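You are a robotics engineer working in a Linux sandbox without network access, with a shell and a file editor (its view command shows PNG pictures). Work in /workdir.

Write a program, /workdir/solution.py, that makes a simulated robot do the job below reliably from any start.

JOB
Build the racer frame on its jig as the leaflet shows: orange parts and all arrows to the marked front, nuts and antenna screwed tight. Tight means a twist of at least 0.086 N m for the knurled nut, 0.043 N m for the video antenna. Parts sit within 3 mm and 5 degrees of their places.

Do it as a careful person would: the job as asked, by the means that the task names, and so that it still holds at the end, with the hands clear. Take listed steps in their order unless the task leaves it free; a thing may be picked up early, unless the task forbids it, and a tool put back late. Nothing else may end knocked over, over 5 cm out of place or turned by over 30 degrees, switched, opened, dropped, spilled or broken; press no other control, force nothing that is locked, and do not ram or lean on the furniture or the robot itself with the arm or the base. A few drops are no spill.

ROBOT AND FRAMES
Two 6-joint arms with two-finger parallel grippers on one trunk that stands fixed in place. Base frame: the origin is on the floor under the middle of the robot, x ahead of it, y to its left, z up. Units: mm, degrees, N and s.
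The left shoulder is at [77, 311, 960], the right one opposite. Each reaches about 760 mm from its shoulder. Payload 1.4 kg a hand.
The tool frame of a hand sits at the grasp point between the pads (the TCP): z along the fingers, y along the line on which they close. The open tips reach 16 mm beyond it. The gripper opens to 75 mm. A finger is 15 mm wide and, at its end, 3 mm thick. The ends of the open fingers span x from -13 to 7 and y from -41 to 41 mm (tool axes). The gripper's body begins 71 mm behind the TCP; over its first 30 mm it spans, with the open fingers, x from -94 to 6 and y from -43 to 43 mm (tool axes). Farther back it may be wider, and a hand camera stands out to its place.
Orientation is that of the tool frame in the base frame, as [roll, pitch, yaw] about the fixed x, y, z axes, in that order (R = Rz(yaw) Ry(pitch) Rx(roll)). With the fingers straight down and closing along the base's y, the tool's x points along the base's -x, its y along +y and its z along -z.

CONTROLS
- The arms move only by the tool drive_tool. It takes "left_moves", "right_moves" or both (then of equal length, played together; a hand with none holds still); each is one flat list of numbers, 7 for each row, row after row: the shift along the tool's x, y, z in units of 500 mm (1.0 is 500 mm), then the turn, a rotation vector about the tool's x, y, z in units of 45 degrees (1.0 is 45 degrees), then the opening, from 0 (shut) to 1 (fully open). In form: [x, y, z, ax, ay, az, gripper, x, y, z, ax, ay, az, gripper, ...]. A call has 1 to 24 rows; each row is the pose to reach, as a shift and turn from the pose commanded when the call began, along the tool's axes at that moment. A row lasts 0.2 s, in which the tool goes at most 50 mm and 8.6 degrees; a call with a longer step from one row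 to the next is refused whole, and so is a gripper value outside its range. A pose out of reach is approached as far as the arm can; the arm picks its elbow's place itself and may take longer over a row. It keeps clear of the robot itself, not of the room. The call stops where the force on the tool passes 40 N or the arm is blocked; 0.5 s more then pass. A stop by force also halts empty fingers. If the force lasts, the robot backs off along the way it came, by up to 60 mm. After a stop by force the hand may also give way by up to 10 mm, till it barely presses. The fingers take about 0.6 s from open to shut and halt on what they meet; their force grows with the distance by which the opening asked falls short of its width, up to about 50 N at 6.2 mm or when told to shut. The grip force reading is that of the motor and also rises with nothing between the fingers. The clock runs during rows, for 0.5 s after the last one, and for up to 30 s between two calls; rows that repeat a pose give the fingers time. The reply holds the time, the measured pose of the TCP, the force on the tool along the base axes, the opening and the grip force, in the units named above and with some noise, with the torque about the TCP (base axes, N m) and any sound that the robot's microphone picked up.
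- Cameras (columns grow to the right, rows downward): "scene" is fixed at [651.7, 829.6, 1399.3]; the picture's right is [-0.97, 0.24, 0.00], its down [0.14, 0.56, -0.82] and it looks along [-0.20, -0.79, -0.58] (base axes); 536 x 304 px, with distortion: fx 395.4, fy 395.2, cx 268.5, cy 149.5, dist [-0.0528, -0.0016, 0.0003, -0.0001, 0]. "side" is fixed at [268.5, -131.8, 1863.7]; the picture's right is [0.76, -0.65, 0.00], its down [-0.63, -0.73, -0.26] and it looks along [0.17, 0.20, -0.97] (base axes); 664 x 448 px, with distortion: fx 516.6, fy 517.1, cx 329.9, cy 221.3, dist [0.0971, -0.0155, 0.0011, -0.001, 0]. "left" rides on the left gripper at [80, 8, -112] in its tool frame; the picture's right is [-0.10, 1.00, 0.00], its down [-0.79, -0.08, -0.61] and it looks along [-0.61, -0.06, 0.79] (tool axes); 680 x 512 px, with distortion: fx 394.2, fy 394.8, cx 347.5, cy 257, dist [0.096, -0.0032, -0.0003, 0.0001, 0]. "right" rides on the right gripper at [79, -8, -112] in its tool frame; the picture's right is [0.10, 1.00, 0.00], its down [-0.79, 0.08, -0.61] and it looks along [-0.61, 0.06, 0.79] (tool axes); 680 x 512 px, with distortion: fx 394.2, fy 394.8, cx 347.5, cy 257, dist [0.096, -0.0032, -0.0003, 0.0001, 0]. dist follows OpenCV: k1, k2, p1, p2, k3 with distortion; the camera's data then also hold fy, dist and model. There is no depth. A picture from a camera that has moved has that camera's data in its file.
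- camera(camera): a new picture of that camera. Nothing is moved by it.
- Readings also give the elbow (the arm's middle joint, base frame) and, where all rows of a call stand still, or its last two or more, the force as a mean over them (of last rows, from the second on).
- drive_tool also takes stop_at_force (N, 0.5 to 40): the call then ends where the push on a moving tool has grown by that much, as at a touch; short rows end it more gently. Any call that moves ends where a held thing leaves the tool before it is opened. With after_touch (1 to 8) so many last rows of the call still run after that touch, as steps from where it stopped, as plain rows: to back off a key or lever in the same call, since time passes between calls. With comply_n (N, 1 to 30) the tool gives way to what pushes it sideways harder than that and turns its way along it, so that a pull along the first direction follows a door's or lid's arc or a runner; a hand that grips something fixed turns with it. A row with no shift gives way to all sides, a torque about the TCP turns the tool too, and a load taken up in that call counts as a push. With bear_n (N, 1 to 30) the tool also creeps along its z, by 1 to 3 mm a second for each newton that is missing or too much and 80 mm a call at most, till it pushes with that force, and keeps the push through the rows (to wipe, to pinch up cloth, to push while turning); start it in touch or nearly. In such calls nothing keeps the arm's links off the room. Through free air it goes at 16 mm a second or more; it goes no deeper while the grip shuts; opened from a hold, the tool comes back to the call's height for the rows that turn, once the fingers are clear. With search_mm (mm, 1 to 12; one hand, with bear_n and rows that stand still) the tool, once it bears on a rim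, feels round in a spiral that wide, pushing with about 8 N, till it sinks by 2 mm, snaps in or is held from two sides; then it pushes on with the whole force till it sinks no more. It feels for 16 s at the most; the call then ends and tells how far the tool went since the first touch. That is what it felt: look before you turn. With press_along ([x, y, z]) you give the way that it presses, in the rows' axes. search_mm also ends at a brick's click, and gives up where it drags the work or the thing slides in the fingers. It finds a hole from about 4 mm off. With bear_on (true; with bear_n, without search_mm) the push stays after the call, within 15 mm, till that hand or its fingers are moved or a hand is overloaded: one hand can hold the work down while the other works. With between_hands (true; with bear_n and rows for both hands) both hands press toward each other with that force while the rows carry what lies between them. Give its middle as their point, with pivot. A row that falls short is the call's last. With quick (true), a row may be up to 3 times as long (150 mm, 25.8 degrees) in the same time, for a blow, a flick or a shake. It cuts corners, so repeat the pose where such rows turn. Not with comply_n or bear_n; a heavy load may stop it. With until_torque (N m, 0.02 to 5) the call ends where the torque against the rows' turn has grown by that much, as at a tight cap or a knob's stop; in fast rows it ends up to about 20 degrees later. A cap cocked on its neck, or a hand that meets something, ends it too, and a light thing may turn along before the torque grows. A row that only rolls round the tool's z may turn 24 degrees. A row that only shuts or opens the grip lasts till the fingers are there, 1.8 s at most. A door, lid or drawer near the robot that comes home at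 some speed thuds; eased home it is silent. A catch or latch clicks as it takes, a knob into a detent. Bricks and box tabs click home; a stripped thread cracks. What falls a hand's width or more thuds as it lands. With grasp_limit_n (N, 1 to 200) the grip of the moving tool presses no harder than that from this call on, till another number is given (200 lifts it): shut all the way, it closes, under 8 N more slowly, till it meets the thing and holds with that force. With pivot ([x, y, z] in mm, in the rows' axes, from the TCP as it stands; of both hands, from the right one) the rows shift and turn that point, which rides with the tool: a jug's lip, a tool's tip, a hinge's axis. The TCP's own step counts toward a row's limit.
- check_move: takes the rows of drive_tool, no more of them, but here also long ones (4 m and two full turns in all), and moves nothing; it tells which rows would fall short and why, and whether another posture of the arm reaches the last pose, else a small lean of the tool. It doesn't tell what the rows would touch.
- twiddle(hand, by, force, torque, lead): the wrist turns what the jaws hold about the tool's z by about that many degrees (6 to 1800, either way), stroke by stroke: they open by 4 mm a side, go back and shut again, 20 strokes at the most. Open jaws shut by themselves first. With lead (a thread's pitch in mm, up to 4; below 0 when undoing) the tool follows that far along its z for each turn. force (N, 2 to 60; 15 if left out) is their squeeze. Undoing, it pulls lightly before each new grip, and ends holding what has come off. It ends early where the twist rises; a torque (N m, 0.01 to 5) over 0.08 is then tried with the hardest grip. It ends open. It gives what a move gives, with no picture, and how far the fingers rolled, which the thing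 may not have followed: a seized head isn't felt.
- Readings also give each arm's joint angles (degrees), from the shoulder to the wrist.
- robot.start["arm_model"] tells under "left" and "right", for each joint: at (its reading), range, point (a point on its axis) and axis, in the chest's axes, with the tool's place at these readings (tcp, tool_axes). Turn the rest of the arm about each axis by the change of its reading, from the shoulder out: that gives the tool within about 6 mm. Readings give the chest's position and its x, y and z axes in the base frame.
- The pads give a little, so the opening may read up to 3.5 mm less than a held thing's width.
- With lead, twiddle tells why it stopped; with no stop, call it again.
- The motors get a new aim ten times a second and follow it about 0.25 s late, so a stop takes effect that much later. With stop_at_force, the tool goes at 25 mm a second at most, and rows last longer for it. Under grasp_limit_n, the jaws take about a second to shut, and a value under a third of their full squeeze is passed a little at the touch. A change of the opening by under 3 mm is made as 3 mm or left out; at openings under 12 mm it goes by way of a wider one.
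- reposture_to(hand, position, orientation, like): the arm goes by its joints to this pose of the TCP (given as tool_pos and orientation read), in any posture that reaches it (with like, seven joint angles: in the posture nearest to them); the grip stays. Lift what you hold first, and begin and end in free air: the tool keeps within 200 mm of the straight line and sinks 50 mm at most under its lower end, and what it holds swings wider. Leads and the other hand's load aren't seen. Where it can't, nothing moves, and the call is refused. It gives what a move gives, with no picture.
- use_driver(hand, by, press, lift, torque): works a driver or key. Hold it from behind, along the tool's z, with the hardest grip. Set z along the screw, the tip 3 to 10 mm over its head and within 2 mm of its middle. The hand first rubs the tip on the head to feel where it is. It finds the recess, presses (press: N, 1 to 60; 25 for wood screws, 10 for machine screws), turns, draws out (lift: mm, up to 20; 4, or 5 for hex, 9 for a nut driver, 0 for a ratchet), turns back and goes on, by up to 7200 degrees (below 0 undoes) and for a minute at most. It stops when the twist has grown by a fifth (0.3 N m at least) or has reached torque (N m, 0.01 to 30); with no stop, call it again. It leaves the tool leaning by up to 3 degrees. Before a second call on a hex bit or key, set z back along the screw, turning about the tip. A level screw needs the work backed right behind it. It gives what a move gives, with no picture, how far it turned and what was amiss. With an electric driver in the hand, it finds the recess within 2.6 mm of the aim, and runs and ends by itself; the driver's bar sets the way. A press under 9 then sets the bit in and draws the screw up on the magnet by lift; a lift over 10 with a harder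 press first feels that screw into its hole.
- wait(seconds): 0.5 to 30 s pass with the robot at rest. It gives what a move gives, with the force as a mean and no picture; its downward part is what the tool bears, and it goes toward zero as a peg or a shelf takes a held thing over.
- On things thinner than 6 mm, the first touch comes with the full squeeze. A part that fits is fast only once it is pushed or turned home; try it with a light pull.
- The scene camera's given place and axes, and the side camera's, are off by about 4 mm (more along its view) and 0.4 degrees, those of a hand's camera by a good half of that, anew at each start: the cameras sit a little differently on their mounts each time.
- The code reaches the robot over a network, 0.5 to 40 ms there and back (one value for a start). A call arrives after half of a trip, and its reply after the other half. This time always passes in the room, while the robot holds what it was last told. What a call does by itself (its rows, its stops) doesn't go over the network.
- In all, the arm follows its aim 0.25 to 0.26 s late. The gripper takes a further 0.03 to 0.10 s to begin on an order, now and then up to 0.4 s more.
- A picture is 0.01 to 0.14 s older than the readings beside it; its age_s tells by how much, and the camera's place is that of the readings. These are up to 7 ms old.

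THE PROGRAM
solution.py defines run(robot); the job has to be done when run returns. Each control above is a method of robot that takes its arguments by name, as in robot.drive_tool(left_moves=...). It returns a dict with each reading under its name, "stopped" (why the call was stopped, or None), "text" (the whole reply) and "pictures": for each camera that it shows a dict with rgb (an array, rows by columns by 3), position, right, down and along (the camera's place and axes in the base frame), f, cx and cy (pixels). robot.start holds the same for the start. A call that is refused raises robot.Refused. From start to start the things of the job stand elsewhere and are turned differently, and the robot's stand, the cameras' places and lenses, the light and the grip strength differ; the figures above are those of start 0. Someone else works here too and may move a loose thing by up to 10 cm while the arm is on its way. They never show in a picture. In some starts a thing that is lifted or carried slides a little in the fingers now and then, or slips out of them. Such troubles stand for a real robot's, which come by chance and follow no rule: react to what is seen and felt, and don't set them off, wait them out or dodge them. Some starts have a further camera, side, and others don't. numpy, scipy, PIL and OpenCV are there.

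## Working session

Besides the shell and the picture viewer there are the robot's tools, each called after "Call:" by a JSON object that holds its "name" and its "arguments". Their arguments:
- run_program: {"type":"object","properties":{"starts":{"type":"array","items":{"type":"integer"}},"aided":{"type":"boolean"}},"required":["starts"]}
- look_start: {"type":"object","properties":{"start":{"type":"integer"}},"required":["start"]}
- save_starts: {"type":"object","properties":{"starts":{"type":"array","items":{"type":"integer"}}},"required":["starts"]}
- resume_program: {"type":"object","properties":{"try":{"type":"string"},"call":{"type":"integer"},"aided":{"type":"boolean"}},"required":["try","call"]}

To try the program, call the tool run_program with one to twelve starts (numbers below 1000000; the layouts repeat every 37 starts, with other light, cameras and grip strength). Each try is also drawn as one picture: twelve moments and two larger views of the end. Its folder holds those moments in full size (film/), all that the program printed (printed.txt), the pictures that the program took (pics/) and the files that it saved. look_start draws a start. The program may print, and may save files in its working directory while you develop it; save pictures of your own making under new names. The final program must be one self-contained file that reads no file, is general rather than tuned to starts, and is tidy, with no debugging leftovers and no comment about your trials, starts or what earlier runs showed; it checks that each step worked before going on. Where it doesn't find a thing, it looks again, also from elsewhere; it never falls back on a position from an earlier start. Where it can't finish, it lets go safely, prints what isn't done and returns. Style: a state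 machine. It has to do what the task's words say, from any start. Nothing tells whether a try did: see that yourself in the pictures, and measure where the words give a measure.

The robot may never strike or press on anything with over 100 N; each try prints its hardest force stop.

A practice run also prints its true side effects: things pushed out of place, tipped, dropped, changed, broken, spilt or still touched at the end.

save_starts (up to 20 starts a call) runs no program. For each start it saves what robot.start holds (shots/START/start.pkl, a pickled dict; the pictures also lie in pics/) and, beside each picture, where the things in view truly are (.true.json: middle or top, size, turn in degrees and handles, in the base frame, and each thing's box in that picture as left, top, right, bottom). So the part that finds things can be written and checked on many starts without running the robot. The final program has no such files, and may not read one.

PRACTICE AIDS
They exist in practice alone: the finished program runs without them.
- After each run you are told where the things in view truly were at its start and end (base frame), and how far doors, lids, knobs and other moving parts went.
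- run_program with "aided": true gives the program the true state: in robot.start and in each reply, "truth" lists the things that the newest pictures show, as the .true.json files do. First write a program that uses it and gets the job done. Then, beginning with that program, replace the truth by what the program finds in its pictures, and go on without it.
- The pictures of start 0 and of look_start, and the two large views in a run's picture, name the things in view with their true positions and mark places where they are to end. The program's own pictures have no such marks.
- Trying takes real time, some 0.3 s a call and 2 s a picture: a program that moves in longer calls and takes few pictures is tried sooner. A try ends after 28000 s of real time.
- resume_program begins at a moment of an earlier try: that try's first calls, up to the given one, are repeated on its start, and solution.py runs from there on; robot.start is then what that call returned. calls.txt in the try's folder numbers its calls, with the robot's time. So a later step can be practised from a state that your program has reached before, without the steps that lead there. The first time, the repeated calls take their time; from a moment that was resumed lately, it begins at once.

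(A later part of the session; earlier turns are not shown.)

Call:
{"name": "run_program", "arguments": {"starts": [764,776,740,743,748,753,756,759,769,771], "aided": false}}

```text
start 764: the program ran to its end; ended at 1540 s after 943 calls; force stops 0; side effects: none; picture: runs/035_start764/film.png
truly, at the start (base frame, mm): orange motor arm middle [312.0, 262.0, 769.0], turned -90.0 degrees; orange motor arm middle [440.0, 262.0, 769.0], turned -90.0 degrees; blue motor arm middle [376.0, 262.0, 769.0], turned -90.0 degrees; blue motor arm middle [504.0, 262.0, 769.0], turned -90.0 degrees; arm clamp middle [493.0, -138.0, 750.0], turned -90.0 degrees; speed controller middle [403.0, -138.0, 752.0], turned 0.0 degrees; flight controller middle [403.0, -214.0, 752.0], turned -90.0 degrees; camera cage middle [300.0, -138.0, 756.0], turned 152.0 degrees; tail mount middle [290.0, -306.0, 760.0], turned -143.0 degrees; top plate middle [493.0, -242.0, 751.0], turned -90.0 degrees; knurled nut middle [293.0, 106.0, 746.0], turned -90.0 degrees; knurled nut middle [293.0, 52.0, 746.0], turned -90.0 degrees; knurled nut middle [305.0, -11.0, 746.0], turned -124.0 degrees; knurled nut middle [293.0, -56.0, 746.0], turned -90.0 degrees; video antenna middle [390.0, -257.0, 749.0], turned 27.0 degrees; bottom plate middle [438.0, 25.0, 781.0], turned -90.0 degrees
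truly, at the end (base frame, mm): orange motor arm middle [387.0, -26.0, 781.0], turned -134.0 degrees; orange motor arm middle [388.0, 77.0, 781.0], turned 134.0 degrees; blue motor arm middle [490.0, 76.0, 781.0], turned 46.0 degrees; blue motor arm middle [490.0, -26.0, 781.0], turned -43.0 degrees; arm clamp middle [438.0, 25.0, 767.0], turned -90.0 degrees; speed controller middle [438.0, 25.0, 772.0], turned -90.0 degrees; flight controller middle [438.0, 25.0, 780.0], turned -90.0 degrees; camera cage middle [390.0, 26.0, 777.0], turned -90.0 degrees; tail mount middle [484.0, 25.0, 781.0], turned -90.0 degrees; top plate middle [438.0, 25.0, 794.0], turned -90.0 degrees; knurled nut middle [410.0, 53.0, 799.0], turned 25.0 degrees; knurled nut middle [466.0, 53.0, 799.0], turned -61.0 degrees; knurled nut middle [466.0, -3.0, 799.0], turned -108.0 degrees; knurled nut middle [410.0, -3.0, 799.0], turned -49.0 degrees; video antenna middle [499.0, 25.0, 821.0], turned -73.0 degrees; power plug middle [490.0, 566.0, 736.0], turned -90.0 degrees

start 776: the program ran to its end; ended at 1805 s after 1139 calls; force stops 0; side effects: none; picture: runs/035_start776/film.png
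truly, at the start (base frame, mm): orange motor arm middle [412.0, 212.0, 769.0], turned -90.0 degrees; orange motor arm middle [540.0, 212.0, 769.0], turned -90.0 degrees; blue motor arm middle [476.0, 212.0, 769.0], turned -90.0 degrees; blue motor arm middle [604.0, 212.0, 769.0], turned -90.0 degrees; arm clamp middle [593.0, -188.0, 750.0], turned -90.0 degrees; speed controller middle [503.0, -188.0, 752.0], turned 0.0 degrees; flight controller middle [503.0, -264.0, 752.0], turned -90.0 degrees; camera cage middle [519.0, 87.0, 756.0], turned -73.0 degrees; tail mount middle [439.0, -115.0, 760.0], turned 91.0 degrees; top plate middle [593.0, -292.0, 751.0], turned -90.0 degrees; knurled nut middle [383.0, 36.0, 746.0], turned -28.0 degrees; knurled nut middle [393.0, 2.0, 746.0], turned -90.0 degrees; knurled nut middle [376.0, -47.0, 746.0], turned -105.0 degrees; knurled nut middle [393.0, -106.0, 746.0], turned -90.0 degrees; video antenna middle [503.0, -325.0, 768.0], turned -90.0 degrees; power plug middle [590.0, 516.0, 736.0], turned -90.0 degrees
truly, at the end (base frame, mm): orange motor arm middle [488.0, -77.0, 781.0], turned -133.0 degrees; orange motor arm middle [488.0, 27.0, 781.0], turned 133.0 degrees; blue motor arm middle [589.0, -77.0, 781.0], turned -46.0 degrees; blue motor arm middle [589.0, 26.0, 781.0], turned 45.0 degrees; arm clamp middle [538.0, -25.0, 767.0], turned -90.0 degrees; speed controller middle [538.0, -25.0, 772.0], turned -90.0 degrees; flight controller middle [538.0, -25.0, 780.0], turned -90.0 degrees; camera cage middle [490.0, -25.0, 777.0], turned -90.0 degrees; tail mount middle [584.0, -25.0, 781.0], turned -90.0 degrees; top plate middle [538.0, -25.0, 794.0], turned -90.0 degrees; knurled nut middle [510.0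, 3.0, 799.0], turned -117.0 degrees; knurled nut middle [566.0, 3.0, 799.0], turned -111.0 degrees; knurled nut middle [510.0, -53.0, 799.0], turned -49.0 degrees; knurled nut middle [566.0, -53.0, 799.0], turned 155.0 degrees; video antenna middle [599.0, -25.0, 821.0], turned 30.0 degrees; power plug middle [590.0, 516.0, 736.0], turned -90.0 degrees

start 740: the program ran to its end; ended at 1704 s after 1058 calls; force stops 0; side effects: fr nut3 is still touched; picture: runs/035_start740/film.png
truly, at the start (base frame, mm): orange motor arm middle [462.0, 262.0, 769.0], turned -90.0 degrees; orange motor arm middle [590.0, 262.0, 769.0], turned -90.0 degrees; blue motor arm middle [526.0, 262.0, 769.0], turned -90.0 degrees; blue motor arm middle [654.0, 262.0, 769.0], turned -90.0 degrees; arm clamp middle [643.0, -138.0, 750.0], turned -90.0 degrees; speed controller middle [553.0, -138.0, 752.0], turned 0.0 degrees; flight controller middle [553.0, -214.0, 752.0], turned -90.0 degrees; camera cage middle [466.0, -124.0, 756.0], turned -54.0 degrees; tail mount middle [501.0, -339.0, 751.0], turned -81.0 degrees; top plate middle [643.0, -242.0, 751.0], turned -90.0 degrees; knurled nut middle [443.0, 106.0, 746.0], turned -90.0 degrees; knurled nut middle [443.0, 52.0, 746.0], turned -90.0 degrees; knurled nut middle [443.0, -2.0, 746.0], turned -90.0 degrees; knurled nut middle [443.0, -56.0, 746.0], turned -90.0 degrees; video antenna middle [553.0, -275.0, 768.0], turned -90.0 degrees
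truly, at the end (base frame, mm): orange motor arm middle [537.0, -26.0, 781.0], turned -135.0 degrees; orange motor arm middle [537.0, 78.0, 781.0], turned 133.0 degrees; blue motor arm middle [639.0, 77.0, 781.0], turned 46.0 degrees; blue motor arm middle [639.0, -25.0, 781.0], turned -44.0 degrees; arm clamp middle [587.0, 26.0, 767.0], turned -90.0 degrees; speed controller middle [587.0, 26.0, 772.0], turned -90.0 degrees; flight controller middle [587.0, 26.0, 780.0], turned -90.0 degrees; camera cage middle [540.0, 26.0, 777.0], turned -90.0 degrees; tail mount middle [633.0, 26.0, 781.0], turned -90.0 degrees; top plate middle [588.0, 25.0, 794.0], turned -90.0 degrees; knurled nut middle [560.0, 54.0, 799.0], turned -125.0 degrees; knurled nut middle [616.0, 54.0, 799.0], turned -2.0 degrees; knurled nut middle [616.0, -2.0, 799.0], turned -84.0 degrees; knurled nut middle [560.0, -2.0, 800.0], turned 128.0 degrees; video antenna middle [553.0, -275.0, 768.0], turned -90.0 degrees; bottom plate middle [588.0, 26.0, 781.0], turned -90.0 degrees
Not done: setting the orange motor arm quite straight
CUT OFF by the practice clock

start 743: the program ran to its end; ended at 1769 s after 1150 calls; force stops 0; side effects: fr antenna is still touched; picture: runs/035_start743/film.png
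truly, at the start (base frame, mm): orange motor arm middle [412.0, 262.0, 769.0], turned -90.0 degrees; orange motor arm middle [540.0, 262.0, 769.0], turned -90.0 degrees; blue motor arm middle [476.0, 262.0, 769.0], turned -90.0 degrees; blue motor arm middle [604.0, 262.0, 769.0], turned -90.0 degrees; arm clamp middle [593.0, -138.0, 750.0], turned -90.0 degrees; speed controller middle [503.0, -138.0, 752.0], turned 0.0 degrees; flight controller middle [503.0, -214.0, 752.0], turned -90.0 degrees; camera cage middle [400.0, -165.0, 756.0], turned 95.0 degrees; tail mount middle [319.0, -281.0, 753.0], turned 65.0 degrees; top plate middle [593.0, -242.0, 751.0], turned -90.0 degrees; knurled nut middle [393.0, 106.0, 746.0], turned -90.0 degrees; knurled nut middle [412.0, 47.0, 746.0], turned -50.0 degrees; knurled nut middle [393.0, -2.0, 746.0], turned -90.0 degrees; knurled nut middle [405.0, -38.0, 746.0], turned -17.0 degrees; video antenna middle [504.0, -77.0, 749.0], turned 80.0 degrees; power plug middle [590.0, 566.0, 736.0], turned -90.0 degrees
truly, at the end (base frame, mm): orange motor arm middle [486.0, -26.0, 781.0], turned -136.0 degrees; orange motor arm middle [487.0, 77.0, 781.0], turned 134.0 degrees; blue motor arm middle [589.0, 76.0, 781.0], turned 45.0 degrees; blue motor arm middle [588.0, -26.0, 781.0], turned -45.0 degrees; arm clamp middle [537.0, 25.0, 767.0], turned -90.0 degrees; speed controller middle [537.0, 25.0, 772.0], turned -90.0 degrees; flight controller middle [537.0, 25.0, 780.0], turned -90.0 degrees; camera cage middle [490.0, 26.0, 777.0], turned -90.0 degrees; tail mount middle [584.0, 25.0, 781.0], turned -90.0 degrees; top plate middle [538.0, 25.0, 794.0], turned -90.0 degrees; knurled nut middle [510.0, 53.0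, 799.0], turned -91.0 degrees; knurled nut middle [566.0, 53.0, 799.0], turned -86.0 degrees; knurled nut middle [510.0, -3.0, 799.0], turned -153.0 degrees; knurled nut middle [566.0, -3.0, 799.0], turned -67.0 degrees; video antenna middle [598.0, 25.0, 821.0], turned -48.0 degrees; bottom plate middle [538.0, 25.0, 781.0], turned -90.0 degrees
CUT OFF by the practice clock

start 748: the program ran to its end; ended at 1699 s after 1098 calls; force stops 0; side effects: none; picture: runs/035_start748/film.png
truly, at the start (base frame, mm): orange motor arm middle [412.0, 212.0, 769.0], turned -90.0 degrees; orange motor arm middle [540.0, 212.0, 769.0], turned -90.0 degrees; blue motor arm middle [476.0, 212.0, 769.0], turned -90.0 degrees; blue motor arm middle [604.0, 212.0, 769.0], turned -90.0 degrees; arm clamp middle [593.0, -188.0, 750.0], turned -90.0 degrees; speed controller middle [503.0, -188.0, 752.0], turned 0.0 degrees; flight controller middle [503.0, -264.0, 752.0], turned -90.0 degrees; camera cage middle [428.0, -204.0, 756.0], turned 135.0 degrees; tail mount middle [378.0, -302.0, 760.0], turned -150.0 degrees; top plate middle [593.0, -292.0, 751.0], turned -90.0 degrees; knurled nut middle [393.0, 56.0, 746.0], turned -90.0 degrees; knurled nut middle [409.0, -9.0, 746.0], turned -162.0 degrees; knurled nut middle [411.0, -61.0, 746.0], turned 171.0 degrees; knurled nut middle [393.0, -106.0, 746.0], turned -90.0 degrees; video antenna middle [503.0, -325.0, 768.0], turned -90.0 degrees; bottom plate middle [538.0, -25.0, 781.0], turned -90.0 degrees
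truly, at the end (base frame, mm): orange motor arm middle [488.0, -77.0, 781.0], turned -134.0 degrees; orange motor arm middle [487.0, 27.0, 781.0], turned 134.0 degrees; blue motor arm middle [589.0, 26.0, 781.0], turned 45.0 degrees; blue motor arm middle [589.0, -76.0, 781.0], turned -45.0 degrees; arm clamp middle [538.0, -25.0, 767.0], turned -90.0 degrees; speed controller middle [538.0, -25.0, 772.0], turned -90.0 degrees; flight controller middle [538.0, -25.0, 780.0], turned -90.0 degrees; camera cage middle [491.0, -25.0, 777.0], turned -89.0 degrees; tail mount middle [584.0, -25.0, 781.0], turned -90.0 degrees; top plate middle [538.0, -25.0, 794.0], turned -90.0 degrees; knurled nut middle [510.0, 3.0, 799.0], turned -90.0 degrees; knurled nut middle [566.0, 3.0, 799.0], turned -130.0 degrees; knurled nut middle [566.0, -53.0, 799.0], turned 161.0 degrees; knurled nut middle [510.0, -53.0, 799.0], turned -117.0 degrees; video antenna middle [599.0, -25.0, 821.0], turned -89.0 degrees; power plug middle [590.0, 516.0, 736.0], turned -90.0 degrees

start 753: the program ran to its end; ended at 1614 s after 1052 calls; force stops 0; side effects: none; picture: runs/035_start753/film.png
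truly, at the start (base frame, mm): orange motor arm middle [412.0, 162.0, 769.0], turned -90.0 degrees; orange motor arm middle [540.0, 162.0, 769.0], turned -90.0 degrees; blue motor arm middle [476.0, 162.0, 769.0], turned -90.0 degrees; blue motor arm middle [604.0, 162.0, 769.0], turned -90.0 degrees; arm clamp middle [593.0, -238.0, 750.0], turned -90.0 degrees; speed controller middle [503.0, -238.0, 752.0], turned 0.0 degrees; flight controller middle [503.0, -314.0, 752.0], turned -90.0 degrees; camera cage middle [393.0, -234.0, 756.0], turned -171.0 degrees; tail mount middle [591.0, -442.0, 749.0], turned 34.0 degrees; top plate middle [593.0, -342.0, 751.0], turned -90.0 degrees; knurled nut middle [393.0, 6.0, 746.0], turned -90.0 degrees; knurled nut middle [393.0, -48.0, 746.0], turned -90.0 degrees; knurled nut middle [393.0, -102.0, 746.0], turned -90.0 degrees; knurled nut middle [393.0, -156.0, 746.0], turned -90.0 degrees; video antenna middle [503.0, -375.0, 768.0], turned -90.0 degrees; bottom plate middle [538.0, -75.0, 781.0], turned -90.0 degrees
truly, at the end (base frame, mm): orange motor arm middle [486.0, -125.0, 781.0], turned -136.0 degrees; orange motor arm middle [488.0, -23.0, 781.0], turned 134.0 degrees; blue motor arm middle [590.0, -24.0, 781.0], turned 44.0 degrees; blue motor arm middle [590.0, -126.0, 781.0], turned -46.0 degrees; arm clamp middle [539.0, -74.0, 767.0], turned -90.0 degrees; speed controller middle [538.0, -75.0, 772.0], turned -90.0 degrees; flight controller middle [538.0, -75.0, 780.0], turned -90.0 degrees; camera cage middle [491.0, -74.0, 777.0], turned -90.0 degrees; tail mount middle [584.0, -75.0, 781.0], turned -90.0 degrees; top plate middle [538.0, -74.0, 794.0], turned -90.0 degrees; knurled nut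 middle [510.0, -47.0, 799.0], turned 154.0 degrees; knurled nut middle [566.0, -47.0, 799.0], turned -171.0 degrees; knurled nut middle [566.0, -103.0, 799.0], turned 164.0 degrees; knurled nut middle [510.0, -103.0, 799.0], turned -110.0 degrees; video antenna middle [599.0, -75.0, 821.0], turned -30.0 degrees; power plug middle [590.0, 466.0, 736.0], turned -90.0 degrees

start 756: the program ran to its end; ended at 1503 s after 927 calls; force stops 0; side effects: none; picture: runs/035_start756/film.png
truly, at the start (base frame, mm): orange motor arm middle [312.0, 212.0, 769.0], turned -90.0 degrees; orange motor arm middle [440.0, 212.0, 769.0], turned -90.0 degrees; blue motor arm middle [376.0, 212.0, 769.0], turned -90.0 degrees; blue motor arm middle [504.0, 212.0, 769.0], turned -90.0 degrees; arm clamp middle [493.0, -188.0, 750.0], turned -90.0 degrees; speed controller middle [403.0, -188.0, 752.0], turned 0.0 degrees; flight controller middle [403.0, -264.0, 752.0], turned -90.0 degrees; camera cage middle [278.0, -183.0, 756.0], turned 94.0 degrees; tail mount middle [258.0, -331.0, 760.0], turned -164.0 degrees; top plate middle [493.0, -292.0, 751.0], turned -90.0 degrees; knurled nut middle [293.0, 56.0, 746.0], turned -90.0 degrees; knurled nut middle [293.0, 2.0, 746.0], turned -90.0 degrees; knurled nut middle [283.0, -44.0, 746.0], turned 85.0 degrees; knurled nut middle [293.0, -106.0, 746.0], turned -90.0 degrees; video antenna middle [400.0, -310.0, 749.0], turned 173.0 degrees; bottom plate middle [438.0, -25.0, 781.0], turned -90.0 degrees
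truly, at the end (base frame, mm): orange motor arm middle [387.0, -75.0, 781.0], turned -135.0 degrees; orange motor arm middle [388.0, 27.0, 781.0], turned 134.0 degrees; blue motor arm middle [489.0, 27.0, 781.0], turned 47.0 degrees; blue motor arm middle [489.0, -76.0, 781.0], turned -45.0 degrees; arm clamp middle [438.0, -25.0, 767.0], turned -91.0 degrees; speed controller middle [438.0, -25.0, 772.0], turned -90.0 degrees; flight controller middle [438.0, -25.0, 780.0], turned -90.0 degrees; camera cage middle [390.0, -24.0, 777.0], turned -90.0 degrees; tail mount middle [485.0, -25.0, 781.0], turned -90.0 degrees; top plate middle [438.0, -24.0, 794.0], turned -90.0 degrees; knurled nut middle [410.0, 3.0, 799.0], turned -44.0 degrees; knurled nut middle [466.0, 3.0, 799.0], turned 130.0 degrees; knurled nut middle [410.0, -53.0, 799.0], turned -26.0 degrees; knurled nut middle [466.0, -53.0, 799.0], turned -178.0 degrees; video antenna middle [499.0, -25.0, 821.0], turned -105.0 degrees; power plug middle [490.0, 516.0, 736.0], turned -90.0 degrees

start 759: the program ran to its end; ended at 1721 s after 1192 calls; force stops 0; side effects: none; picture: runs/035_start759/film.png
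truly, at the start (base frame, mm): orange motor arm middle [362.0, 162.0, 769.0], turned -90.0 degrees; orange motor arm middle [490.0, 162.0, 769.0], turned -90.0 degrees; blue motor arm middle [426.0, 162.0, 769.0], turned -90.0 degrees; blue motor arm middle [554.0, 162.0, 769.0], turned -90.0 degrees; arm clamp middle [543.0, -238.0, 750.0], turned -90.0 degrees; speed controller middle [453.0, -238.0, 752.0], turned 0.0 degrees; flight controller middle [453.0, -314.0, 752.0], turned -90.0 degrees; camera cage middle [310.0, -266.0, 756.0], turned 141.0 degrees; tail mount middle [277.0, -382.0, 753.0], turned 98.0 degrees; top plate middle [543.0, -342.0, 751.0], turned -90.0 degrees; knurled nut middle [341.0, -12.0, 746.0], turned -165.0 degrees; knurled nut middle [343.0, -48.0, 746.0], turned -90.0 degrees; knurled nut middle [343.0, -102.0, 746.0], turned -90.0 degrees; knurled nut middle [323.0, -144.0, 746.0], turned 31.0 degrees; video antenna middle [453.0, -375.0, 768.0], turned -90.0 degrees; bottom plate middle [488.0, -75.0, 781.0], turned -90.0 degrees
truly, at the end (base frame, mm): orange motor arm middle [437.0, -24.0, 781.0], turned 135.0 degrees; orange motor arm middle [437.0, -127.0, 781.0], turned -135.0 degrees; blue motor arm middle [539.0, -24.0, 781.0], turned 46.0 degrees; blue motor arm middle [539.0, -127.0, 781.0], turned -46.0 degrees; arm clamp middle [488.0, -75.0, 767.0], turned -90.0 degrees; speed controller middle [488.0, -75.0, 772.0], turned -90.0 degrees; flight controller middle [488.0, -75.0, 780.0], turned -90.0 degrees; camera cage middle [441.0, -75.0, 777.0], turned -90.0 degrees; tail mount middle [534.0, -75.0, 781.0], turned -90.0 degrees; top plate middle [488.0, -75.0, 794.0], turned -90.0 degrees; knurled nut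 middle [460.0, -47.0, 799.0], turned 113.0 degrees; knurled nut middle [516.0, -47.0, 799.0], turned -167.0 degrees; knurled nut middle [516.0, -103.0, 799.0], turned 180.0 degrees; knurled nut middle [460.0, -103.0, 799.0], turned 104.0 degrees; video antenna middle [549.0, -75.0, 821.0], turned 46.0 degrees; power plug middle [540.0, 466.0, 736.0], turned -90.0 degrees

start 769: the program ran to its end; ended at 1647 s after 1109 calls; force stops 0; side effects: none; picture: runs/035_start769/film.png
truly, at the start (base frame, mm): orange motor arm middle [362.0, 212.0, 769.0], turned -90.0 degrees; orange motor arm middle [490.0, 212.0, 769.0], turned -90.0 degrees; blue motor arm middle [426.0, 212.0, 769.0], turned -90.0 degrees; blue motor arm middle [554.0, 212.0, 769.0], turned -90.0 degrees; arm clamp middle [543.0, -188.0, 750.0], turned -90.0 degrees; speed controller middle [453.0, -188.0, 752.0], turned 0.0 degrees; flight controller middle [453.0, -264.0, 752.0], turned -90.0 degrees; camera cage middle [340.0, -204.0, 756.0], turned 168.0 degrees; tail mount middle [327.0, -336.0, 760.0], turned -91.0 degrees; top plate middle [543.0, -292.0, 751.0], turned -90.0 degrees; knurled nut middle [343.0, 56.0, 746.0], turned -90.0 degrees; knurled nut middle [342.0, -16.0, 746.0], turned 111.0 degrees; knurled nut middle [356.0, -52.0, 746.0], turned -89.0 degrees; knurled nut middle [357.0, -115.0, 746.0], turned 42.0 degrees; video antenna middle [448.0, -344.0, 749.0], turned -165.0 degrees; power plug middle [540.0, 516.0, 736.0], turned -90.0 degrees
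truly, at the end (base frame, mm): orange motor arm middle [437.0, -77.0, 781.0], turned -134.0 degrees; orange motor arm middle [437.0, 27.0, 781.0], turned 133.0 degrees; blue motor arm middle [539.0, 27.0, 781.0], turned 45.0 degrees; blue motor arm middle [540.0, -75.0, 781.0], turned -44.0 degrees; arm clamp middle [487.0, -25.0, 767.0], turned -90.0 degrees; speed controller middle [487.0, -25.0, 772.0], turned -90.0 degrees; flight controller middle [487.0, -25.0, 780.0], turned -90.0 degrees; camera cage middle [440.0, -24.0, 777.0], turned -90.0 degrees; tail mount middle [534.0, -24.0, 781.0], turned -90.0 degrees; top plate middle [487.0, -24.0, 794.0], turned -90.0 degrees; knurled nut middle [460.0, -53.0, 799.0], turned -126.0 degrees; knurled nut middle [460.0, 3.0, 799.0], turned -21.0 degrees; knurled nut middle [516.0, 4.0, 799.0], turned 176.0 degrees; knurled nut middle [516.0, -52.0, 799.0], turned -9.0 degrees; video antenna middle [548.0, -24.0, 821.0], turned -150.0 degrees; power plug middle [540.0, 516.0, 736.0], turned -90.0 degrees

start 771: the program ran to its end; ended at 1659 s after 1090 calls; force stops 0; side effects: none; picture: runs/035_start771/film.png
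truly, at the start (base frame, mm): orange motor arm middle [412.0, 312.0, 769.0], turned -90.0 degrees; orange motor arm middle [540.0, 312.0, 769.0], turned -90.0 degrees; blue motor arm middle [476.0, 312.0, 769.0], turned -90.0 degrees; blue motor arm middle [604.0, 312.0, 769.0], turned -90.0 degrees; arm clamp middle [593.0, -88.0, 750.0], turned -90.0 degrees; speed controller middle [503.0, -88.0, 752.0], turned 0.0 degrees; flight controller middle [503.0, -164.0, 752.0], turned -90.0 degrees; camera cage middle [555.0, 172.0, 756.0], turned 158.0 degrees; tail mount middle [317.0, -159.0, 754.0], turned 88.0 degrees; top plate middle [593.0, -192.0, 751.0], turned -90.0 degrees; knurled nut middle [393.0, 156.0, 746.0], turned -90.0 degrees; knurled nut middle [400.0, 83.0, 746.0], turned 70.0 degrees; knurled nut middle [393.0, 48.0, 746.0], turned -90.0 degrees; knurled nut middle [393.0, -6.0, 746.0], turned -90.0 degrees; video antenna middle [507.0, -209.0, 749.0], turned -146.0 degrees
truly, at the end (base frame, mm): orange motor arm middle [487.0, 23.0, 781.0], turned -135.0 degrees; orange motor arm middle [488.0, 126.0, 781.0], turned 133.0 degrees; blue motor arm middle [589.0, 127.0, 781.0], turned 47.0 degrees; blue motor arm middle [590.0, 24.0, 781.0], turned -44.0 degrees; arm clamp middle [539.0, 75.0, 767.0], turned -90.0 degrees; speed controller middle [538.0, 74.0, 772.0], turned -90.0 degrees; flight controller middle [538.0, 75.0, 780.0], turned -90.0 degrees; camera cage middle [491.0, 75.0, 777.0], turned -90.0 degrees; tail mount middle [585.0, 74.0, 781.0], turned -90.0 degrees; top plate middle [538.0, 75.0, 794.0], turned -90.0 degrees; knurled nut middle [510.0, 103.0, 799.0], turned -164.0 degrees; knurled nut middle [566.0,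 103.0, 799.0], turned 161.0 degrees; knurled nut middle [566.0, 47.0, 799.0], turned -125.0 degrees; knurled nut middle [510.0, 47.0, 799.0], turned -166.0 degrees; video antenna middle [599.0, 74.0, 821.0], turned -162.0 degrees; power plug middle [590.0, 616.0, 736.0], turned -90.0 degrees
```

```bash
cd /workdir; n=$(wc -l < old/final_035.py); head -n $n solution.py | cmp - old/final_035.py && echo "tried file = final + cut-off only"; cp old/final_035.py solution.py; rm -f /tmp/practice_over; python3 -c "import solution; print(solution.run)"; grep -c "practice\|#D" solution.py; tail -4 solution.py
```

```text
tried file = final + cut-off only
<function run at 0x7efd8a219940>
0

def run(robot):
    builder = Builder(robot)
    builder.run(builder.survey)
```

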